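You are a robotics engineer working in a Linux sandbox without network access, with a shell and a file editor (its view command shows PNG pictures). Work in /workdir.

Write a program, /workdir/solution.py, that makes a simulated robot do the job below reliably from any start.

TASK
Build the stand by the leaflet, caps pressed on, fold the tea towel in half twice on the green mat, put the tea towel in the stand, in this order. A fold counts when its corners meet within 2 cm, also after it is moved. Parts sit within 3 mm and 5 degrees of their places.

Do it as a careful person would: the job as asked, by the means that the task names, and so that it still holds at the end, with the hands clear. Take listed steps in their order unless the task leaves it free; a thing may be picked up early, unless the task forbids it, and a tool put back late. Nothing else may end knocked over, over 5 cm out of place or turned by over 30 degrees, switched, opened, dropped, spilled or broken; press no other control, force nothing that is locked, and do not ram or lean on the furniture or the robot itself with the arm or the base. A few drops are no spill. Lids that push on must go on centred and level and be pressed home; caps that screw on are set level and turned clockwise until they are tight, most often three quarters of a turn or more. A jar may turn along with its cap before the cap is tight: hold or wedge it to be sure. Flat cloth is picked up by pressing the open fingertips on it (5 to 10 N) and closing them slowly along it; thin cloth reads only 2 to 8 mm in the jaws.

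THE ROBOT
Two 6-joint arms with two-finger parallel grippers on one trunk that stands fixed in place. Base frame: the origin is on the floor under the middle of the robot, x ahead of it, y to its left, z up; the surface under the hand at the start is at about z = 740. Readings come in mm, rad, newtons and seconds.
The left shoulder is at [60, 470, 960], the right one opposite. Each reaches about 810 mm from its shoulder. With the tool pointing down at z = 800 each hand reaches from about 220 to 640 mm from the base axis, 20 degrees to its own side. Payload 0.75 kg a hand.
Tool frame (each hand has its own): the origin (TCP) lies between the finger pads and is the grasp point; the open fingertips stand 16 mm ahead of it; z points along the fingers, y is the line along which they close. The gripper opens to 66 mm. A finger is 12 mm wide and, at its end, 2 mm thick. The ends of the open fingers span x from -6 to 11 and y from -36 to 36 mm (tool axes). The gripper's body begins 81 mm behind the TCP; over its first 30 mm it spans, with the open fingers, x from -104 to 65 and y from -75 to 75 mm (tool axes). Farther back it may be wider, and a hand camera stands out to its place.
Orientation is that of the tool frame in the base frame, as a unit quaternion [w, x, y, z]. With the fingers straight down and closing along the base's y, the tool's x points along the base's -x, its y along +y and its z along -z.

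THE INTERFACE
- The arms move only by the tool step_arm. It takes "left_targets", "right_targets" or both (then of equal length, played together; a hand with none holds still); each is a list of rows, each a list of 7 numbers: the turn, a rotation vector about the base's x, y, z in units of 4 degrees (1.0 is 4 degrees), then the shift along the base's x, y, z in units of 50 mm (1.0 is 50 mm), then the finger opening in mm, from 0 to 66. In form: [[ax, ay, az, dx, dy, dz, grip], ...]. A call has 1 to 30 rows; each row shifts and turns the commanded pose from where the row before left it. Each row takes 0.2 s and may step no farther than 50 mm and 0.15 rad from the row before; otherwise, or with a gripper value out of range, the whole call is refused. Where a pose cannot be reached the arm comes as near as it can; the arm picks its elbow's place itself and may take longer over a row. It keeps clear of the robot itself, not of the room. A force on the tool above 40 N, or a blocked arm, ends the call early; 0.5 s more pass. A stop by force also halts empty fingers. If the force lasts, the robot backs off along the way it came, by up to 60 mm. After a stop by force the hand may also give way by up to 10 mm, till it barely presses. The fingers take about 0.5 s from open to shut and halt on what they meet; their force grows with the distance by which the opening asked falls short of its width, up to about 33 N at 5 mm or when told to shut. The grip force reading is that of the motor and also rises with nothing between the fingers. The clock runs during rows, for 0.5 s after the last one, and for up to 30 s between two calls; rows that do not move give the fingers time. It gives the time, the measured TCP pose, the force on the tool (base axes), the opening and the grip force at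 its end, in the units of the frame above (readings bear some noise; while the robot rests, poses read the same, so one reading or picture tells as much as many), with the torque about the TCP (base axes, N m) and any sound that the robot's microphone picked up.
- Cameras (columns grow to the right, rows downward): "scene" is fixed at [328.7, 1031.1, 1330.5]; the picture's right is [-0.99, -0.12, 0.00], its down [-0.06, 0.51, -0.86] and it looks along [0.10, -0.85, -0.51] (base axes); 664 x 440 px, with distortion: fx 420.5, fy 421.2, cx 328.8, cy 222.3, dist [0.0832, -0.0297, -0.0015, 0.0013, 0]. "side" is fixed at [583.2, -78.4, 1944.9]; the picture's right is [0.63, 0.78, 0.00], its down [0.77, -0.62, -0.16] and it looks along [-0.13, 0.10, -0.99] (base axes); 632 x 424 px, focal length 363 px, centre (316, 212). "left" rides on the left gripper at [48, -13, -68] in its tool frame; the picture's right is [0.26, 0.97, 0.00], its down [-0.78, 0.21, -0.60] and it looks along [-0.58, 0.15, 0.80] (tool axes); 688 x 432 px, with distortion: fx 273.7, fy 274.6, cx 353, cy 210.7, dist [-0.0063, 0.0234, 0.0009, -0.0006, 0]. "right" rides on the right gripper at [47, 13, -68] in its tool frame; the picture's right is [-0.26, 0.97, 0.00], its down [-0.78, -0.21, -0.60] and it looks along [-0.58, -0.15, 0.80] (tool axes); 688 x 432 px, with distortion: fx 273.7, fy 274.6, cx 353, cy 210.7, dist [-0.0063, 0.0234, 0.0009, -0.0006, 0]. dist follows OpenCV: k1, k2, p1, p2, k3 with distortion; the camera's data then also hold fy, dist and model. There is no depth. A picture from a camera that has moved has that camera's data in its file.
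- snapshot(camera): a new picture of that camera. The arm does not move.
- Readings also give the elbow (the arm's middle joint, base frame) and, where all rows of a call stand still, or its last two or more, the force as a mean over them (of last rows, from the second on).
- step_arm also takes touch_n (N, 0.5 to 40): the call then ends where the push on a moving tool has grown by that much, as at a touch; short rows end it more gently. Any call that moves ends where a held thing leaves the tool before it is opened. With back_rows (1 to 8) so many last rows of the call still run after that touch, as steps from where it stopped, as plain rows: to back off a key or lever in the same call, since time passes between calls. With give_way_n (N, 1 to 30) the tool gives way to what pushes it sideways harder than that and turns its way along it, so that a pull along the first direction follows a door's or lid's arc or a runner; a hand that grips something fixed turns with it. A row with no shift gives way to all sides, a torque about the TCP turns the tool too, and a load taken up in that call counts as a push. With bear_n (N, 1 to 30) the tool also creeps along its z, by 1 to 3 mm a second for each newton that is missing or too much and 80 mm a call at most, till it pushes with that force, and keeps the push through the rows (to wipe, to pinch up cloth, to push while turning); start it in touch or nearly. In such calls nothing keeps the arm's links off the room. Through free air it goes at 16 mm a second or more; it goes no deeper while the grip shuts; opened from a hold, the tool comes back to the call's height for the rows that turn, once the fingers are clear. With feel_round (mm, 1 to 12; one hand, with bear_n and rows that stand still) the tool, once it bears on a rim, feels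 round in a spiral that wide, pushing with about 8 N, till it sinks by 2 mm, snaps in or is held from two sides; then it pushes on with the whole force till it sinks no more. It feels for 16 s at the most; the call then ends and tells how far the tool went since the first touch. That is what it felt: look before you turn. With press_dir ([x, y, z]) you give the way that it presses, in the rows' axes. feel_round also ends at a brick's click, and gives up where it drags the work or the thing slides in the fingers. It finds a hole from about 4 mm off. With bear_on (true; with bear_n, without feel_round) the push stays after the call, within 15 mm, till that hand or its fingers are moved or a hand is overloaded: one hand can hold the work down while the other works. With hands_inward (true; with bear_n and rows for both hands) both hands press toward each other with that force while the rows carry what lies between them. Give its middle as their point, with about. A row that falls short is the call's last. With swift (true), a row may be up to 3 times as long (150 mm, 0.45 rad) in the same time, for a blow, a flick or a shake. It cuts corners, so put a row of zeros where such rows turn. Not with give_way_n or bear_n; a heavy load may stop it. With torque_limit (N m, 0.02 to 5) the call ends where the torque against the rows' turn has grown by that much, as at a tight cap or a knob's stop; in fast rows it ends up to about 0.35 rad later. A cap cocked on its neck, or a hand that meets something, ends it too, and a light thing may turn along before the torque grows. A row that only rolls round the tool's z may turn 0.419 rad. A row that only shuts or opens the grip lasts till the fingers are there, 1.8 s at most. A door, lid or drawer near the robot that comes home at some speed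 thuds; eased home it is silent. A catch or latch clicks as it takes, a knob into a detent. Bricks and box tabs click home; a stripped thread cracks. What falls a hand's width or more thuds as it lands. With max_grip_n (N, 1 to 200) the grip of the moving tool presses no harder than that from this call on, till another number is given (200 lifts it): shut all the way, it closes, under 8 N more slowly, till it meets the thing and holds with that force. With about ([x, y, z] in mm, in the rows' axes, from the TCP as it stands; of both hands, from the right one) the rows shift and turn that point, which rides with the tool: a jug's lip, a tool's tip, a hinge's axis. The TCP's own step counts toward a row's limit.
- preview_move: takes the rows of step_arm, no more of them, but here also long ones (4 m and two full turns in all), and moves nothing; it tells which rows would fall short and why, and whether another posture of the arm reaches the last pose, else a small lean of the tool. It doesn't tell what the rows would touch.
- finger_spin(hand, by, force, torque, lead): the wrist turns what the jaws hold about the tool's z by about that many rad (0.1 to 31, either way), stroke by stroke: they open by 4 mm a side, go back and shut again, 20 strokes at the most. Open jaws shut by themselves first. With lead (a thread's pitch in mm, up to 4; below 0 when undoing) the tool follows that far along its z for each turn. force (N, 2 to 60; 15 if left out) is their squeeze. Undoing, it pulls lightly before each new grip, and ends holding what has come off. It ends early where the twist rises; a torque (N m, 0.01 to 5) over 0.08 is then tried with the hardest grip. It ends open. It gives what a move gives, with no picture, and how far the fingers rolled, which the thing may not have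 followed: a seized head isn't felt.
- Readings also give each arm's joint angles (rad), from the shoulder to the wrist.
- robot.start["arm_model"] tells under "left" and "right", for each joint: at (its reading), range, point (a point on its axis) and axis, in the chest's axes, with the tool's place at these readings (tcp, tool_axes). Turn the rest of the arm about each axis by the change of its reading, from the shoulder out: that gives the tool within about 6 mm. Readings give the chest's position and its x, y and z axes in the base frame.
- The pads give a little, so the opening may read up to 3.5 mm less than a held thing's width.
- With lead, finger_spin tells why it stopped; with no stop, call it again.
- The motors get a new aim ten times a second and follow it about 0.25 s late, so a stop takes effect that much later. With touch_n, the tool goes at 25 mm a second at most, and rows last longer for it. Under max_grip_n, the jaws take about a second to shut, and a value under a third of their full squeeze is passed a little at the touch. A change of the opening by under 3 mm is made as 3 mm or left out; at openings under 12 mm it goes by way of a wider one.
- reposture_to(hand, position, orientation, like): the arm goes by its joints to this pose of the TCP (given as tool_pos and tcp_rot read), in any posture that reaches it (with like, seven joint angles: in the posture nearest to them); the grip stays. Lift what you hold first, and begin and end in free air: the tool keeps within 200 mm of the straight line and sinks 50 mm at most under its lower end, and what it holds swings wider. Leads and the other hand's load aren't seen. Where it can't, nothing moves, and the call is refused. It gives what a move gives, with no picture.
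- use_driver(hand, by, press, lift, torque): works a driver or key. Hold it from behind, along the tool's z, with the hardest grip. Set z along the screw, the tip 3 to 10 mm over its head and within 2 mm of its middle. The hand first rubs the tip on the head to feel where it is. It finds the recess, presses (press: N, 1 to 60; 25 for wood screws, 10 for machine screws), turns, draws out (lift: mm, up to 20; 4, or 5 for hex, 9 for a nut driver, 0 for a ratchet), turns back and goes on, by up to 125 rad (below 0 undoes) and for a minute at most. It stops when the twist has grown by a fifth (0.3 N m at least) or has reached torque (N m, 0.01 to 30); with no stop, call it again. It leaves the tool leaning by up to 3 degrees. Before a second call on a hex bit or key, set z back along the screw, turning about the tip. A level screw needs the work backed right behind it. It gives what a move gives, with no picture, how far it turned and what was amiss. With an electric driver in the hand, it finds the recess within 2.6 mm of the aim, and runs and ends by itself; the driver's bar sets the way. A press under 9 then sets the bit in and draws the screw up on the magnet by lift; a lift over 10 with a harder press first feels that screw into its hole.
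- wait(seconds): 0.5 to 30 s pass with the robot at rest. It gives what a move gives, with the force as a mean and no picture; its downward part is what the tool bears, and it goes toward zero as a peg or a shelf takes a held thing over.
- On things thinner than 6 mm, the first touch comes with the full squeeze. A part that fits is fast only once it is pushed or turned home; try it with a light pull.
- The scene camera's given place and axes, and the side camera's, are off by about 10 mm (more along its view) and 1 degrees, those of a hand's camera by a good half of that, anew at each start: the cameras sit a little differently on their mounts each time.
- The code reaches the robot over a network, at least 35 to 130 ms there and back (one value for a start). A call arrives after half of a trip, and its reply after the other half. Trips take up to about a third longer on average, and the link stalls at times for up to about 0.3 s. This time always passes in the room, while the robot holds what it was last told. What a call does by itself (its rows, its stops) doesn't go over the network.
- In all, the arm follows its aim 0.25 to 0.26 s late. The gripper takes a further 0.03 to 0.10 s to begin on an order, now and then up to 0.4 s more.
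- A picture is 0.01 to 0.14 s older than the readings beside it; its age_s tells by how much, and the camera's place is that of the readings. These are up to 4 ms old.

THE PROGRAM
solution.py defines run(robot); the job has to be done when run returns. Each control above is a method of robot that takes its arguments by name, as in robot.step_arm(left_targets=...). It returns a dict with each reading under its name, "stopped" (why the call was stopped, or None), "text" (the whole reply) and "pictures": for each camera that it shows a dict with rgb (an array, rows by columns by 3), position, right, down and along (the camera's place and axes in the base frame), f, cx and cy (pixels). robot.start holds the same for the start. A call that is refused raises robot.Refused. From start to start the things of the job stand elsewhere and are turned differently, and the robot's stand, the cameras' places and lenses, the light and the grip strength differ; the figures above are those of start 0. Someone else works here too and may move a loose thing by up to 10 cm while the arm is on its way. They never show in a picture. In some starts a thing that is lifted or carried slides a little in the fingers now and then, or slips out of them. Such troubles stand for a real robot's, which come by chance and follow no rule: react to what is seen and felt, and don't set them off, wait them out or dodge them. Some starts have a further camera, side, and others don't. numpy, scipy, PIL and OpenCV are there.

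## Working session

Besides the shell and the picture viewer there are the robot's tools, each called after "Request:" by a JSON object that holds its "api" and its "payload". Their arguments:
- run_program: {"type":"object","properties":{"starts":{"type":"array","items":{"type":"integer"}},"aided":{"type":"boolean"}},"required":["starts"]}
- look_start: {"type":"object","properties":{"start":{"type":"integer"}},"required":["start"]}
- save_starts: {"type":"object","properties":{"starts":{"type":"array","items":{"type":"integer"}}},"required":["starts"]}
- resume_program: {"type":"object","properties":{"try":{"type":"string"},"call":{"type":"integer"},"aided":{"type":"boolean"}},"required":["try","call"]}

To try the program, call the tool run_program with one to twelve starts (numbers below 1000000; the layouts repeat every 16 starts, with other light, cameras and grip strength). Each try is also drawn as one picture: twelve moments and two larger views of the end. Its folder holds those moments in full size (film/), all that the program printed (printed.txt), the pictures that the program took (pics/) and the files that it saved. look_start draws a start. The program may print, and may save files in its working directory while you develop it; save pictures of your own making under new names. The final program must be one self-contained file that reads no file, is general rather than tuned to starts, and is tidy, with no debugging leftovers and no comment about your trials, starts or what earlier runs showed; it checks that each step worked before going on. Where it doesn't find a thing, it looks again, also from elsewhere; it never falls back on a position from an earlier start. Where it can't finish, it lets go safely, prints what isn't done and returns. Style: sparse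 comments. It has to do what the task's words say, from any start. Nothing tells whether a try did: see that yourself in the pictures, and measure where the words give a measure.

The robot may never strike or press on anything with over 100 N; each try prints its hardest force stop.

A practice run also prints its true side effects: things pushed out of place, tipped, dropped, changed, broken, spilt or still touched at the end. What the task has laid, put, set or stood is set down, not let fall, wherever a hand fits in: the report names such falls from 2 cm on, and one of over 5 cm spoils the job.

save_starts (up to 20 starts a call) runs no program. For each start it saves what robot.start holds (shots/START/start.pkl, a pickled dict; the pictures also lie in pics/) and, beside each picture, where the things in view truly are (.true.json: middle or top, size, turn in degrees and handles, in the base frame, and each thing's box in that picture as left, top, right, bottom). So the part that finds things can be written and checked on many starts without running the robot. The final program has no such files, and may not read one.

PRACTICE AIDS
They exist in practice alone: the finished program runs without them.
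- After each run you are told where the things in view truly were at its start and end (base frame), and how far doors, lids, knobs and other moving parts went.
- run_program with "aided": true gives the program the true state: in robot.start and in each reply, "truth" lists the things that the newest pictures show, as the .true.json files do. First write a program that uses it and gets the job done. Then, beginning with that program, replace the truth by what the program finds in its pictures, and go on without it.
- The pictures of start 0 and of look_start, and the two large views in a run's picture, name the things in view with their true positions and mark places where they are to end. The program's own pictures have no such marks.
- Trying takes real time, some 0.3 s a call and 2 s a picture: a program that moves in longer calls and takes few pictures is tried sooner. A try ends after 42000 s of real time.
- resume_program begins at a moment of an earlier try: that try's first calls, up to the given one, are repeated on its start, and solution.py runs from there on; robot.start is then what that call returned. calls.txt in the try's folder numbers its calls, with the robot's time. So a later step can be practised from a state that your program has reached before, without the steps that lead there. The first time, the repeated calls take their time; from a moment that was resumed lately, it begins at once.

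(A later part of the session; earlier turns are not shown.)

```bash
cd /workdir && wc -l src/*.py dev/devtools.py dev/build.py dev/lib.py && cat src/a_geom.py src/b_arm.py
```

```text
  112 src/a_geom.py
  289 src/b_arm.py
  215 src/c_shot.py
  129 src/d_fit.py
  244 src/e_find.py
  116 src/f_hand.py
  357 src/g_build.py
   60 dev/devtools.py
   10 dev/build.py
   78 dev/lib.py
 1610 total
"""Builds the tea towel stand, folds the towel twice and lays it in the stand.

Lengths are in mm. Poses are 4 x 4 matrices in the base frame.
"""
import copy
import functools
import itertools

import cv2
import numpy as np
from scipy.optimize import least_squares
from scipy.spatial.transform import Rotation

import pickle, time, traceback  #dev
LOG = open('log.txt', 'w') if __name__ != 'sol' else None  #dev
KEPT = []  #dev
def say(*a):  #dev
    with np.printoptions(precision=2, suppress=True, linewidth=250):  #dev
        print(*[round(x, 2) if isinstance(x, float) else x for x in a], file=LOG, flush=True)  #dev
def keep(*a):  #dev
    if LOG:  #dev
        with open('log.pkl', 'ab') as f:  #dev
            pickle.dump(a, f)  #dev

TABLE = 740.0
UP = np.array([0.0, 0.0, 1.0])
rad, deg, norm = np.radians, np.degrees, np.linalg.norm


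class Trouble(Exception):
    """A step that did not work."""


# ---------------------------------------------------------------- geometry

def rx(a):
    c, s = np.cos(a), np.sin(a)
    return np.array([[1, 0, 0], [0, c, -s], [0, s, c]])


def ry(a):
    c, s = np.cos(a), np.sin(a)
    return np.array([[c, 0, s], [0, 1, 0], [-s, 0, c]])


def rz(a):
    c, s = np.cos(a), np.sin(a)
    return np.array([[c, -s, 0], [s, c, 0], [0, 0, 1]])


def spin(vector):
    return cv2.Rodrigues(np.asarray(vector, float))[0]


def turn_of(matrix):
    return Rotation.from_matrix(matrix[:3, :3]).as_rotvec()


def frame(position=(0, 0, 0), axes=np.eye(3)):
    pose = np.eye(4)
    pose[:3, :3], pose[:3, 3] = axes, position
    return pose


def inverse(pose):
    return frame(-pose[:3, :3].T @ pose[:3, 3], pose[:3, :3].T)


def apply(pose, points):
    return np.asarray(points, float) @ pose[:3, :3].T + pose[:3, 3]


def shifted(pose, by):
    return frame(pose[:3, 3] + by, pose[:3, :3])


def raised(pose, by):
    return shifted(pose, by * UP)


def blend(a, b, share):
    axes = spin(share * turn_of(b @ inverse(a))) @ a[:3, :3]
    return frame(a[:3, 3] + share * (b[:3, 3] - a[:3, 3]), axes)


def unit(vector):
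    return vector / max(norm(vector), 1e-9)


def wrap(angle, period=2 * np.pi):
    return (angle + period / 2) % period - period / 2


def bearing(vector):
    return np.arctan2(vector[1], vector[0])


def toward(angle):
    return np.array([np.cos(angle), np.sin(angle), 0.0])


def at_height(point, z):
    return np.array([point[0], point[1], z])


def tool_pose(position, heading, pitch=0.0, roll=0.0):
    """Fingers down; the hand camera looks along heading, and pitch leans the fingers that way."""
    return frame(position, rz(heading) @ rx(roll) @ ry(np.pi - pitch))


def heading_of(pose):
    return bearing(pose[:3, 1]) - np.pi / 2


# ---------------------------------------------------------------- arms

UPPER_ARM, FOREARM, HAND = np.array([59.6, 0.0, 300.0]), 300.0, 199.8
TIP = 16.0
OPEN = 66.0
SIDEWAYS = [0, 3, 5]
JOINT_LOW = np.array([-2.0, -1.6, 0.45, -2.6, 0.15, -2.9])
JOINT_HIGH = np.array([2.0, 1.17, 2.95, 2.6, 2.1, 2.9])
FRICTION, LOAD_FRICTION = rad([0.33, 0.1, 0.38, 0.15, 0.1, 0.2]), rad([0, 0.08, 0, 0, 0, 0])
SAG = rad([0.0, 0.13, 0.085, 0.0, 0.0, 0.0])
GIVE = rad([0.25, 0.25, 0.25, 0.8, 0.6, 0.8])


class Arm:
    """Kinematics, calibration and friction state of one arm."""

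    def __init__(self, name, start):
        self.name = name
        self.side = 1 if name == 'left' else -1
        self.shoulder = np.array(start['arm_model'][name]['point'][1]) + start['chest position']
        self.errors = np.zeros(16)
        self.tint = np.ones(3, np.float32)
        self.grip = OPEN
        self.update(start)
        self.aim = self.read.copy()
        self.slack = np.zeros(6)
        self.goal = self.pose
        self.mount = inverse(self.fk(self.read)) @ camera_pose(start['pictures'][name])

    def update(self, reply):
        w, x, y, z = reply[self.name + '_tcp_rot']
        axes = Rotation.from_quat([x, y, z, w]).as_matrix()
        self.read = self.ik(frame(reply[self.name + '_tool_pos'], axes))
        self.opening = reply[self.name + '_grip_width']
        self.force = np.array(reply[self.name + '_contact_force'])

    def fk(self, q):
        upper = rz(q[0]) @ ry(q[1])
        fore = upper @ ry(q[2])
        axes = fore @ rz(q[3]) @ ry(q[4]) @ rz(q[5])
        return frame(self.shoulder + upper @ UPPER_ARM + FOREARM * fore[:, 2] + HAND * axes[:, 2], axes)

    def ik(self, pose):
        wrist = pose[:3, 3] - HAND * pose[:3, 2] - self.shoulder
        upper, crook = norm(UPPER_ARM), np.arctan2(UPPER_ARM[0], UPPER_ARM[2])
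        bend = np.arccos(np.clip((wrist @ wrist - upper ** 2 - FOREARM ** 2) / (2 * upper * FOREARM), -1, 1))
        waist = bearing(wrist)
        lift = (np.arctan2(norm(wrist[:2]), wrist[2]) - crook
                - np.arctan2(FOREARM * np.sin(bend), upper + FOREARM * np.cos(bend)))
        rest = (rz(waist) @ ry(lift + bend + crook)).T @ pose[:3, :3]
        return np.array([waist, lift, bend + crook, bearing(rest[:, 2]),
                         np.arccos(np.clip(rest[2, 2], -1, 1)), np.arctan2(rest[2, 1], -rest[2, 0])])

    def margin(self, pose):
        """How far the nearest joint is from its limit at this pose; below zero it is out of reach."""
        q = self.ik(pose)
        return min((q - JOINT_LOW).min(), (JOINT_HIGH - q).min())

    @staticmethod
    def load(q):
        """Rough gravity torque on each joint, N m."""
        fore = ry(q[1] + q[2])
        hand = fore @ rz(q[3]) @ ry(q[4])
        lever = np.cross(hand[:, 2], -0.7 * UP)
        elbow = lever[1] + 4.1 * fore[0, 2]
        shoulder = elbow + 0.024 * (ry(q[1]) @ UPPER_ARM)[0]
        return np.array([0.0, shoulder, elbow, lever @ fore[:, 2], lever @ hand[:, 1], 0.0])

    def offsets(self, q, errors=None):
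        errors = self.errors if errors is None else errors
        flex = np.r_[0, errors[12:16], 0] * (self.load(q) - [0, 8, 4, 0, 0, 0])
        return rad(errors[:6] + flex)

    def true_camera(self, q, errors=None):
        errors = self.errors if errors is None else errors
        mount = frame(self.mount[:3, 3] + errors[6:9], spin(rad(errors[9:12])) @ self.mount[:3, :3])
        return self.fk(q + self.offsets(q, errors)) @ mount

    @property
    def pose(self):
        return self.fk(self.read + self.offsets(self.read))

    def reading_for(self, pose):
        q = self.ik(pose)
        return q - self.offsets(q)

    def lag(self, q, slack):
        """How far the joints rest from their aim after moving in the directions slack (-1 to 1)."""
        load = self.load(q)
        return SAG * load - slack * (FRICTION + LOAD_FRICTION * np.abs(load))

    def pushing(self, q, force):
        """The aim with which the arm stands at q and pushes straight down with that force."""
        torque = np.array([(self.fk(q) - self.fk(q + 1e-3 * joint))[2, 3] for joint in np.eye(6)]) * force
        return q + GIVE * torque - self.lag(q, np.clip(torque, -1, 1))

    def natural_heading(self, point):
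        return bearing(point - self.shoulder)


def camera_pose(picture):
    axes = np.array([picture['right'], picture['down'], picture['along']], float).T
    return frame(picture['position'], Rotation.from_matrix(axes).as_matrix())


class Rig:
    """Moves the arms to true poses and takes pictures."""

    def __init__(self, robot):
        self.robot = robot
        self.left, self.right = Arm('left', robot.start), Arm('right', robot.start)
        self.arms = (self.left, self.right)
        self.clock = 0.0  #dev
        self.calls = 0  #dev
        self.truth = robot.start.get('truth')  #dev

    def note(self, reply):
        for arm in self.arms:
            arm.update(reply)
        self.clock = reply['clock']  #dev
        self.calls += 1  #dev
        self.reply = reply  #dev
        return reply

    def resync(self, arm, pose=None):
        """Gives the arm an absolute aim, after a call that left the aim unknown."""
        if pose is not None:
            arm.goal = pose
        q = arm.reading_for(arm.goal)
        arm.slack = np.clip((q - arm.read) / rad(0.3), -1, 1)
        arm.aim = q - arm.lag(q, arm.slack)
        aim = arm.fk(arm.aim)
        x, y, z, w = Rotation.from_matrix(aim[:3, :3]).as_quat()
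        self.note(self.robot.reposture_to(hand=arm.name, position=aim[:3, 3].tolist(), orientation=[w, x, y, z]))

    def send(self, aims, grips=None, **options):
        """Plays joint aims, {arm: [q, ...]}, ramping to any new grips; returns why it was stopped, if it was."""
        count = len(next(iter(aims.values())))
        widths = {arm: np.linspace(arm.grip, (grips or {}).get(arm, arm.grip), count + 1)[1:] for arm in aims}
        for first in range(0, count, 30):
            rows, part = {}, slice(first, first + 30)
            for arm, path in aims.items():
                poses = [arm.fk(q) for q in [arm.aim] + path[part]]
                rows[arm.name + '_targets'] = [
                    [*(deg(turn_of(b @ inverse(a))) / 4).tolist(), *((b - a)[:3, 3] / 50).tolist(), float(width)]
                    for a, b, width in zip(poses, poses[1:], widths[arm][part])]
                arm.aim, arm.grip = path[part][-1], widths[arm][part][-1]
            reply = self.note(self.robot.step_arm(**rows, **options))
            keep('step', self.calls, [(a.name, a.aim.copy(), a.read.copy(), a.force, np.array(reply[a.name + '_moment']), reply.get(a.name + '_mean force'), a.slack.copy()) for a in aims])  #dev
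            if reply['stopped'] or 'out of reach' in reply['text']:
                say('   STOP', reply['stopped'], [l for l in reply['text'].split('\n') if 'reach' in l])  #dev
                for arm in aims:
                    arm.aim, arm.goal = arm.read.copy(), arm.pose
                return reply['stopped'] or 'out of reach'
        return None

    def follow(self, paths, speed=180.0, pressing=False, **options):
        """Moves along {arm: [pose, ...]} together, easing in and out."""
        paths = {arm: [arm.goal] + path for arm, path in paths.items()}
        spans = np.max([[max(norm((b - a)[:3, 3]), 270 * norm(turn_of(b @ inverse(a))), 1e-3)
                         for a, b in zip(path, path[1:])] for path in paths.values()], axis=0)
        marks = np.r_[0, np.cumsum(spans)]
        top = min(speed, 180.0) * 0.2
        steps = []
        while sum(steps) < marks[-1]:
            steps.insert(0, min(top, 6.0 * 2 ** min(len(steps), 4)))
        if len(steps) > 3:
            steps = [steps[0] / 2] + steps
        places = np.interp(np.cumsum(steps) / sum(steps) * marks[-1], marks, np.arange(len(marks)))
        aims, slacks = {}, {}
        for arm, path in paths.items():
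            aims[arm] = []
            last, slack = arm.reading_for(path[0]), arm.slack
            for place in places:
                k = min(int(place), len(spans) - 1)
                pose = blend(path[k], path[k + 1], place - k)
                q = arm.reading_for(pose)
                if arm.margin(pose) < min(-0.06, arm.margin(path[0]) - 0.01) or abs(q[5] - last[5]) > 1:
                    raise Trouble(f'the {arm.name} arm cannot reach {pose[:3, 3].round()}')
                slack = np.clip(slack + (q - last) / rad(0.1), -1, 1)
                if pressing:
                    slack[1] = max(slack[1], 0.3)
                last = q
                aims[arm].append(q - arm.lag(q, slack))
            slacks[arm] = slack
        aims = self.within_limits(aims)
        for arm, path in paths.items():
            arm.goal, arm.slack = path[-1], slacks[arm]
        return self.send(aims, **options)

    @staticmethod
    def within_limits(aims):
        """Splits the rows that would step too far."""
        out = {arm: [] for arm in aims}
        for row in zip(*aims.values()):
            lasts = [out[arm][-1] if out[arm] else arm.aim for arm in aims]
            pairs = [(arm.fk(a), arm.fk(b)) for arm, a, b in zip(aims, lasts, row)]
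            parts = int(max(max(norm((b - a)[:3, 3]) / 47, norm(turn_of(b @ inverse(a))) / 0.143) for a, b in pairs)) + 1
            for arm, a, b in zip(aims, lasts, row):
                out[arm] += [a + (b - a) * (k + 1) / parts for k in range(parts)]
        return out

    def move(self, arm, *poses, speed=180.0):
        """A free move; a wide turn of the wrist goes the way that its joint allows."""
        path = [arm.goal]
        for pose in poses:
            start, roll = path[-1], (arm.ik(path[-1])[5], arm.ik(pose)[5])
            if abs(roll[1] - roll[0]) > 1.5:
                for share in (0.25, 0.5, 0.75):
                    fingers = unit(start[:3, 2] + share * (pose[:3, 2] - start[:3, 2]))
                    axes = spin(np.cross(start[:3, 2], fingers)) @ start[:3, :3]
                    q = arm.ik(frame(blend(start, pose, share)[:3, 3], axes))
                    path.append(arm.fk(np.r_[q[:5], roll[0] + share * (roll[1] - roll[0])]))
            path.append(pose)
        self.move_together({arm: path[1:]}, speed)

    def move_together(self, paths, speed=180.0, **options):
        stopped = self.follow(paths, speed, **options)
        if stopped:
            for arm in paths:
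                self.resync(arm, arm.pose)
            raise Trouble(f'a move was stopped: {stopped}')

    def settle(self, *arms, within=1.0, tries=5):
        """Works off what friction left of the way to the goal."""
        for _ in range(tries):
            aims = {}
            for arm in arms:
                miss = arm.goal @ inverse(arm.pose)
                if max(norm((arm.goal - arm.pose)[:3, 3]), 130 * norm(turn_of(miss))) < within:
                    continue
                q = arm.reading_for(arm.goal)
                due = np.abs(q - arm.read) > within * rad([0.055, 0.055, 0.08, 0.15, 0.15, 0.2])
                way = np.sign(q - arm.read)
                onward = due & (way * arm.slack > 0.99)
                arm.slack = np.where(due, way, arm.slack)
                aim = np.where(onward, arm.aim + q - arm.read, np.where(due, q - arm.lag(q, 0.85 * arm.slack), arm.aim))
                aims[arm] = [(arm.aim + aim) / 2, aim]
            if not aims or self.send(aims):
                break
            say('      settle', *[np.r_[(a.goal - a.pose)[:3, 3], deg(turn_of(a.goal @ inverse(a.pose)))] for a in aims])  #dev

    def home_in(self, arm, pose, within=0.35, tries=14):
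        """Comes down onto pose again and again, each time with only the joints that are still off."""
        want = arm.reading_for(pose)
        out, radius = toward(want[0]), norm((pose[:3, 3] - arm.shoulder)[:2])
        away = rad([0.6, -1.2, -1.3, 0.8, 2.5, 1.0])
        lag, back = arm.lag(want, -np.sign(away)), arm.lag(want, np.sign(away))
        moving, count, still = np.ones(6, bool), np.zeros(6), arm.aim
        for attempt in range(tries):
            rows = [want + away - back] * 2 + [want + share * away - lag for share in (0.5, 0.15, 0)]
            if self.send({arm: [np.where(moving, row, still) for row in rows]}):
                raise Trouble('the hand was stopped above the stand')
            count += moving
            lag += moving * (arm.read - arm.aim - lag) / np.minimum(count, 3)
            still = arm.aim.copy()
            still[SIDEWAYS] = (arm.read - (lag + back) / 2)[SIDEWAYS]
            miss, turn = apply(pose, TIP * UP) - apply(arm.pose, TIP * UP), turn_of(pose @ inverse(arm.pose))[2]
            allowed = within * (1 + 0.08 * attempt)
            swing = miss @ np.cross(UP, out)
            moving[0] = abs(swing) > allowed
            moving[[1, 2, 4]] = abs(miss @ out) > 1.3 * allowed or abs(miss[2]) > 2
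            want[0] = arm.read[0] + moving[0] * swing / radius
            twist = turn - (want[0] - arm.read[0])
            moving[3], moving[5] = False, 130 * abs(twist) > allowed
            want[5] = arm.read[5] - twist
            say('      home', np.array([miss @ out, swing, miss[2], deg(turn)]), moving.astype(int))  #dev
            if not moving.any():
                break
        arm.goal, arm.slack = arm.pose, -np.sign(away)
        arm.slack[SIDEWAYS] = 0
        return still - arm.read

    def jaws(self, arm, opening, rows=1, **options):
        arm.grip = opening
        self.send({arm: [arm.aim] * rows}, **options)
        return arm.opening

    def shoot(self, arm, tag=''):
        reply = self.robot.snapshot(camera=arm.name)
        picture = reply['pictures'][arm.name]
        self.truth = reply.get('truth')  #dev
        shot = Shot(picture, arm)
        say('   shot', self.calls + 1, arm.name, tag, 't', self.clock, arm.pose[:3, 3])  #dev
        self.calls += 1  #dev
        keep('shot', self.calls, tag, arm.name, picture, arm.errors.copy(), arm.mount, arm.opening, self.truth)  #dev
        return shot
```

```bash
cd /workdir && cat src/c_shot.py src/d_fit.py
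```

```text
# ---------------------------------------------------------------- pictures

UNSEEN, DARK, RED, TEAL, GREEN, WOOD, PALE = range(7)
CREAM = np.array([1.04, 1.0, 0.89])
FINGER = (np.array([[8.5, 0, 16.5], [8.5, 2.5, 16.5], [-6.5, 0, 16], [-34, 8, -46], [-30, 10, -80],
                    [20, 24, -36], [16, 11, -21], [10, 60, -70]]),
          np.array([[17, 18, -29], [17, 45, -33], [14, 75, -44], [20, 10, -62], [10, 60, -70]]))


class Shot:
    """A picture of a hand camera, with the camera's calibrated pose."""

    def __init__(self, picture, arm):
        self.arm, self.opening = arm, arm.opening
        self.rgb = np.ascontiguousarray(picture['rgb'])
        self.lens = np.array([[picture['f'], 0, picture['cx']], [0, picture.get('fy', picture['f']), picture['cy']], [0, 0, 1]])
        self.dist = np.array(picture.get('dist', np.zeros(5)), float)
        self.read = arm.ik(camera_pose(picture) @ inverse(arm.mount))
        self.locate()
        self.smooth = cv2.GaussianBlur(self.rgb.astype(np.float32), (0, 0), 0.6)
        self.clear = self.beside_fingers()

    def locate(self):
        self.camera = self.arm.true_camera(self.read)
        self.tool = self.arm.fk(self.read + self.arm.offsets(self.read))

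    def beside_fingers(self):
        mask = np.ones(self.rgb.shape[:2], np.uint8)
        for hull, side in itertools.product(FINGER, (-1, 1)):
            local = apply(inverse(self.camera) @ self.tool, (hull + [0, self.opening / 2, 0]) * [1, side, 1])
            pixels = local[:, :2] / np.maximum(local[:, 2:], 2) * np.diag(self.lens)[:2] + self.lens[:2, 2]
            cv2.fillConvexPoly(mask, cv2.convexHull(pixels.round().astype(np.int32)), 0)
        return cv2.erode(mask, np.ones((5, 5)), borderValue=0)

    def cover(self, solids, pose):
        """The pixels that convex solids, each given by points on it, cover at pose."""
        mask = np.zeros_like(self.clear)
        for points in solids:
            points = apply(pose, points)
            ahead = points[(points - self.camera[:3, 3]) @ self.camera[:3, 2] > 10]
            if len(ahead):
                cv2.fillConvexPoly(mask, cv2.convexHull((8 * self.project(ahead)).round().astype(np.int32)), 1, shift=3)
        return mask

    def without(self, solids, pose):
        """The same picture with the pixels of those solids left out."""
        other = copy.copy(self)
        other.clear = self.clear & (1 - cv2.dilate(self.cover(solids, pose), np.ones((15, 15))))
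        other.__dict__.pop('colours', None)
        return other

    def colours(self):
        """The colour class of each pixel."""
        red, green, blue = np.moveaxis(self.smooth * self.arm.tint + 1, -1, 0)
        bright = green > 0.5 * np.percentile(green[self.clear > 0], 95)
        warm = np.log(red / blue)
        classes = np.select(
            [(red > 1.7 * green) & (red > 45), (red < 0.68 * green) & (blue > 0.87 * green) & (green > 30),
             (red < 0.72 * green) & (green > 30), (warm > 0.24) & (red > green) & (red > 60), bright & (red > 0.92 * green)],
            [RED, TEAL, GREEN, WOOD, PALE], DARK)
        return classes.astype(np.uint8) * self.clear

    def colour_at(self, points):
        return lookup(self.colours, self.project(points), cv2.INTER_NEAREST)

    def project(self, points):
        """Pixels of points in the base frame; far outside the picture for points beside or behind it."""
        local = (np.asarray(points, float) - self.camera[:3, 3]) @ self.camera[:3, :3]
        depth = np.maximum(local[..., 2], 1e-3)
        x, y = np.clip(local[..., 0] / depth, -3, 3), np.clip(local[..., 1] / depth, -3, 3)
        k1, k2, p1, p2, k3 = self.dist
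        r2 = np.minimum(x * x + y * y, 3.0)
        radial = 1 + r2 * (k1 + r2 * (k2 + r2 * k3))
        u = x * radial + 2 * p1 * x * y + p2 * (r2 + 2 * x * x)
        v = y * radial + p1 * (r2 + 2 * y * y) + 2 * p2 * x * y
        pixels = np.stack([u * self.lens[0, 0] + self.lens[0, 2], v * self.lens[1, 1] + self.lens[1, 2]], -1)
        return np.where(local[..., 2:] > 1, pixels, -1e4)

    def rays(self, pixels):
        flat = cv2.undistortPoints(np.asarray(pixels, float).reshape(-1, 1, 2), self.lens, self.dist)[:, 0]
        return np.c_[flat, np.ones(len(flat))] @ self.camera[:3, :3].T

    def on_plane(self, pixels, z):
        rays = self.rays(pixels)
        return self.camera[:3, 3] + rays * ((z - self.camera[2, 3]) / np.minimum(rays[:, 2:], -1e-3))


def lookup(image, pixels, smooth=cv2.INTER_LINEAR):
    """Values of an image at pixels of any shape; zero outside it."""
    grid = np.asarray(pixels, np.float32)
    flat = grid if grid.ndim == 3 else grid.reshape(-1, 1, 2)
    return cv2.remap(image, flat, None, smooth).reshape(grid.shape[:-1] + image.shape[2:])


class Chart:
    """A level grid of points, for seeing pictures as from straight above."""

    def __init__(self, low, high, cell):
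        self.low, self.cell = np.array(low[:2], float), cell
        self.x, self.y = np.meshgrid(np.arange(low[0], high[0], cell), np.arange(low[1], high[1], cell))

    def pixels(self, shot, z):
        return shot.project(np.stack([self.x, self.y, np.full_like(self.x, z)], -1))

    def colours(self, shots, z):
        """Colour classes at height z, each from the picture that sees the spot best."""
        classes, best = np.zeros(self.x.shape, np.uint8), np.full(self.x.shape, np.inf)
        for shot in shots:
            x, y, height = shot.camera[:3, 3] - z * UP
            seen = lookup(shot.colours, self.pixels(shot, z), cv2.INTER_NEAREST)
            cost = np.where(seen > 0, ((self.x - x) ** 2 + (self.y - y) ** 2 + height ** 2) / height, np.inf)
            classes, best = np.where(cost < best, seen, classes), np.minimum(cost, best)
        return classes

    def place(self, cells):
        return self.low + self.cell * np.asarray(cells, float)

    def cells(self, points):
        return (np.asarray(points, float)[..., :2] - self.low) / self.cell


# ---------------------------------------------------------------- self-calibration

CLOTH = TABLE + 1.0
ERROR_SPREAD = np.array([2, 1, 1, 4, 3, 3, 5, 5, 5, 0.5, 0.5, 0.5, 0.03, 0.05, 0.3, 0.3])


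def calibration_poses(arm, centre):
    """Views of centre that differ in every joint."""
    poses = []
    for heading, pitch, roll, distance, slant in (
            (0, 0, 0, 250, 18), (-55, 10, 20, 230, 25), (-100, -5, 0, 250, 10), (-20, 30, -25, 190, 10),
            (0, -18, 10, 170, 35), (55, 10, -15, 220, 20), (100, 0, 22, 240, 20), (20, 30, 25, 290, 10),
            (0, 15, 0, 330, 40)):
        axes = tool_pose(centre, arm.natural_heading(centre) + arm.side * rad(heading), rad(pitch), arm.side * rad(roll))
        sight = axes[:3, :3] @ ry(-rad(slant)) @ UP
        pose = shifted(axes, -distance * sight - axes[:3, :3] @ arm.mount[:3, 3])
        pose[2, 3] = max(pose[2, 3], TABLE + 115)
        for _ in range(40):
            if arm.margin(pose) > 0.15:
                poses.append(pose)
                break
            pose = shifted(pose, -10 * toward(arm.natural_heading(pose[:3, 3])))
    return poses


def shared_points(shots, centre):
    """Rays of the spots on the cloth's level that two pictures share: (picture, picture, ray, ray)."""
    chart = Chart(centre[:2] - [230, 290], centre[:2] + [230, 290], 0.8)
    sift, found = cv2.SIFT_create(900, contrastThreshold=0.02), []
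    for shot in shots:
        pixels = chart.pixels(shot, CLOTH)
        grey = cv2.cvtColor(shot.rgb, cv2.COLOR_RGB2GRAY)
        bright = cv2.erode((cv2.blur(grey, (5, 5)) > 0.3 * np.percentile(grey, 90)).astype(np.uint8), np.ones((9, 9)))
        mask = cv2.erode(lookup(bright, pixels, cv2.INTER_NEAREST), np.ones((9, 9)))
        keys, marks = sift.detectAndCompute(lookup(grey, pixels, cv2.INTER_CUBIC), mask)
        spots = chart.place(np.reshape([key.pt for key in keys], (-1, 2)))
        local = apply(inverse(shot.camera), np.c_[spots, np.full(len(spots), CLOTH)])
        found.append((spots, marks, local / local[:, 2:]))
    pairs, chance = [], np.random.default_rng(0)
    for i, j in itertools.combinations(range(len(shots)), 2):
        if min(len(found[i][0]), len(found[j][0])) < 15:
            continue
        near = cv2.BFMatcher().knnMatch(found[i][1], found[j][1], k=2)
        near = np.array([(m.queryIdx, m.trainIdx) for m, n in near if m.distance < 0.75 * n.distance])
        if len(near) < 15:
            continue
        _, good = cv2.findHomography(found[i][0][near[:, 0]], found[j][0][near[:, 1]], cv2.RANSAC, 1.5)
        if good is not None and good.sum() >= 15:
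            pairs += [(i, j, found[i][2][a], found[j][2][b]) for a, b in chance.permutation(near[good[:, 0] > 0])[:40]]
    return pairs


def balance(arm, shots, centre):
    """Takes the towel's cream as the measure of the camera's colour cast."""
    chart = Chart(centre[:2] - 100, centre[:2] + 100, 4.0)
    spots = np.concatenate([lookup(shot.smooth * shot.clear[..., None], chart.pixels(shot, CLOTH)).reshape(-1, 3)
                            for shot in shots if shot.arm is arm])
    spots = spots[(spots[:, 1] > 100) & (spots.max(1) < 245) & (spots[:, 0] > 0.85 * spots[:, 1])]
    if len(spots) > 500:
        arm.tint = (CREAM / np.median(spots / spots[:, 1:2], axis=0)).astype(np.float32)


def calibrate(arms, shots, centre):
    """Fits joint offsets and camera mounts so that all pictures agree; returns the misfit in pixels."""
    pairs = shared_points(shots, centre)
    if len(pairs) < 400:
        return np.inf
    first, second, out, back = (np.array(column) for column in zip(*pairs))

    def misfit(x):
        errors = dict(zip(arms, x.reshape(len(arms), -1)))
        cameras = np.array([shot.arm.true_camera(shot.read, errors[shot.arm]) for shot in shots])
        rays = np.einsum('nij,nj->ni', cameras[first, :3, :3], out)
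        spots = cameras[first, :3, 3] + rays * (CLOTH - cameras[first, 2, 3:]) / rays[:, 2:]
        seen = np.einsum('nji,nj->ni', cameras[second, :3, :3], spots - cameras[second, :3, 3])
        return (shots[0].lens[0, 0] * (seen[:, :2] / seen[:, 2:] - back[:, :2])).ravel()

    x, spread = np.zeros(16 * len(arms)), np.tile(ERROR_SPREAD, len(arms))
    for scale in (20.0, 3.0, 1.0, 0.7):
        weight = 0.15 / np.hypot(1, misfit(x) / scale)
        x = least_squares(lambda x: np.r_[weight * misfit(x), x / spread], x, max_nfev=8).x
    for arm, errors in zip(arms, x.reshape(len(arms), -1)):
        arm.errors = errors
        arm.goal = arm.pose
        say('cal', arm.name, errors)  #dev
    for shot in shots:
        shot.locate()
    for arm in arms:
        balance(arm, shots, centre)
    say('cal pairs', len(pairs), 'misfit', float(np.median(np.abs(misfit(x)))), np.bincount(np.r_[first, second]))  #dev
    return np.median(np.abs(misfit(x)))


# ---------------------------------------------------------------- fitting shapes to edges

class Shape:
    """Blocks (low, high), upright rods (x, y, foot, top, radius) and level rings (x, y, z, radius).

    Screens are blocks that only hide.
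    """

    def __init__(self, blocks=(), rods=(), rings=(), screens=()):
        self.blocks, self.screens = np.reshape(blocks, (-1, 2, 3)), np.reshape(screens, (-1, 2, 3))
        self.rods, self.rings = rods, rings
        self.corners = [list(itertools.product(np.linspace(low[0], high[0], 15), *zip(low[1:], high[1:])))
                        for low, high in self.blocks]

    def edges(self, eye):
        """Points on the edges that eye sees, with their directions and the points of close parallel edges."""
        found = []

        def add(points, ways, owner=None, beside=None):
            others = [block for k, block in enumerate(self.blocks) if k != owner] + list(self.screens)
            free = ~hidden(points, eye, others)
            beside = points + 1e3 if beside is None else beside
            found.append(np.stack(np.broadcast_arrays(points, ways, beside), 1)[free])

        for k, (low, high) in enumerate(self.blocks):
            for along, side in itertools.product((0, 1), (0, 1)):
                across, steps = 1 - along, np.arange(low[along] + 2.5, high[along] - 2, 4.0)
                top = np.tile([low, high][side], (len(steps), 1)).astype(float)
                top[:, along], top[:, 2] = steps, high[2]
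                faces = (eye[across] - top[0, across]) * (2 * side - 1) > 0
                add(top, np.eye(3)[along], k, top - (high - low) * UP if faces else None)
        for x, y, foot, top, radius in self.rods:
            away = bearing(np.array([x, y]) - eye[:2])
            spread = np.arccos(min(radius / max(norm(eye[:2] - [x, y]), 1e-6), 1))
            if spread > 1:
                for side in (-1, 1):
                    heights = np.arange(foot + 3, top - 1, 2.5)[:, None]
                    add([x, y, 0] + radius * toward(away + side * (np.pi - spread)) + heights * UP, UP)
            turns = away + (np.pi - spread) * np.linspace(-1, 1, 12)
            add(*ring(x, y, top - 1, radius, turns))
        for x, y, z, radius in self.rings:
            add(*ring(x, y, z, radius, np.linspace(0, 2 * np.pi, int(4 * radius), endpoint=False)), 0)
        return np.concatenate(found).transpose(1, 0, 2)


def ring(x, y, z, radius, turns):
    out = np.array([toward(turn) for turn in turns])
    return [x, y, z] + radius * out, np.cross(UP, out)


def hidden(points, eye, blocks, margin=0.8):
    out = np.zeros(len(points), bool)
    way = np.where(np.abs(eye - points) < 1e-6, 1e-6, eye - points)
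    for low, high in blocks:
        first, second = (low - margin - points) / way, (high + margin - points) / way
        enters, leaves = np.minimum(first, second).max(1), np.maximum(first, second).min(1)
        out |= (enters < leaves) & (leaves > 0)
    return out


def nudge(pose, change):
    """The pose shifted (mm) and turned (degrees) about its own axes."""
    return pose @ frame(change[:3], spin(rad(change[3:])))


def edge_profiles(shape, pose, shot, reach):
    """Contrast across each edge point in view, and how a change of the pose moves the point across."""
    points, ways, beside = shape.edges(apply(inverse(pose), shot.camera[:3, 3]))
    pixels = shot.project(apply(pose, points))
    ways = shot.project(apply(pose, points + 0.1 * ways)) - pixels
    ways /= np.maximum(norm(ways, axis=1, keepdims=True), 1e-9)
    across = ways[:, ::-1] * [-1, 1]
    gap = np.abs(((shot.project(apply(pose, beside)) - pixels) * across).sum(1))
    seen = (lookup(shot.clear, pixels, cv2.INTER_NEAREST) > 0) & ((gap > 2.5) | (gap < 0.4))
    if not seen.any():
        return np.zeros((0, 4 * reach + 1)), np.zeros((0, 6)), points[seen]
    points, pixels, ways, across = points[seen], pixels[seen], ways[seen], across[seen]
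    steps = np.arange(-2 * reach - 1, 2 * reach + 2) / 2
    line = pixels[:, None] + steps[:, None] * across[:, None]
    colours = sum(lookup(shot.smooth, line + along * ways[:, None]) for along in (-0.8, 0.8)) / 2
    contrast = norm(colours[:, 2:] - colours[:, :-2], axis=2) / (colours.mean((1, 2))[:, None] + 40)
    contrast *= lookup(shot.clear, line[:, 1:-1], cv2.INTER_NEAREST)
    moves = [((shot.project(apply(nudge(pose, 0.01 * axis), points)) - pixels) * across).sum(1) / 0.01 for axis in np.eye(6)]
    return contrast, np.transpose(moves), points


def edge_offsets(contrast, width):
    """Pixels to the best edge near each profile's middle, and its weight."""
    steps = (np.arange(contrast.shape[1]) - contrast.shape[1] // 2) / 2
    peak = np.pad((contrast[:, 1:-1] >= contrast[:, :-2]) & (contrast[:, 1:-1] > contrast[:, 2:]), ((0, 0), (1, 1)))
    merit = peak * np.sqrt(contrast) * np.exp(-0.5 * (steps / width) ** 2)
    rows, best = np.arange(len(contrast)), np.clip(merit.argmax(1), 1, len(steps) - 2)
    before, at, after = (contrast[rows, best + k] for k in (-1, 0, 1))
    offsets = steps[best] + 0.25 * (after - before) / np.maximum(2 * at - before - after, 1e-6) * peak[rows, best]
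    return offsets, peak[rows, best] * at ** 2 / (at ** 2 + 0.06 ** 2)


def search(shape, pose, shots, spread, count=6000):
    """The pose within spread (mm and degrees, own axes) whose edges lie best on those of the pictures."""
    trials = np.random.default_rng(0).uniform(-1, 1, (count, 6)) * spread
    contrast, moves, _ = (np.concatenate(part) for part in zip(*(edge_profiles(shape, pose, shot, 24) for shot in shots)))
    if len(contrast) < 10:
        return pose
    merit = np.pad(cv2.GaussianBlur(contrast ** 2 / (contrast ** 2 + 0.08 ** 2), (9, 1), 0), ((0, 0), (1, 1)))
    rows, best = np.arange(0, len(merit), len(merit) // 300 + 1), np.zeros(6)
    for share in (1.0, 0.3):
        changes = best + share * trials
        columns = np.clip((2 * changes @ moves[rows].T).round().astype(int) + merit.shape[1] // 2, 0, merit.shape[1] - 1)
        best = changes[merit[rows, columns].sum(1).argmax()]
    return nudge(pose, best)


def fit(shape, pose, shots, spread):
    """Refines a pose that is right to some pixels; returns it and the share of its edges that the pictures bear out."""
    total, support = np.zeros(6), 0.0
    for width in (2.0, 1.5, 1.0, 0.8):
        contrast, moves, _ = (np.concatenate(part) for part in zip(*(edge_profiles(shape, pose, shot, 4) for shot in shots)))
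        if len(contrast) < 10:
            return pose, 0.0
        offsets, weights = edge_offsets(contrast, width)
        moves, change = moves * spread, np.zeros(6)
        for _ in range(4):
            trust = weights / (1 + (2 * (offsets - moves @ change) / width) ** 2)
            change = np.linalg.solve((moves.T * trust) @ moves + np.eye(6), (moves.T * trust) @ offsets - total)
        pose, total = nudge(pose, change * spread), total + change
        support = np.mean(weights * (np.abs(offsets - moves @ change) < 1))
    return pose, support
```

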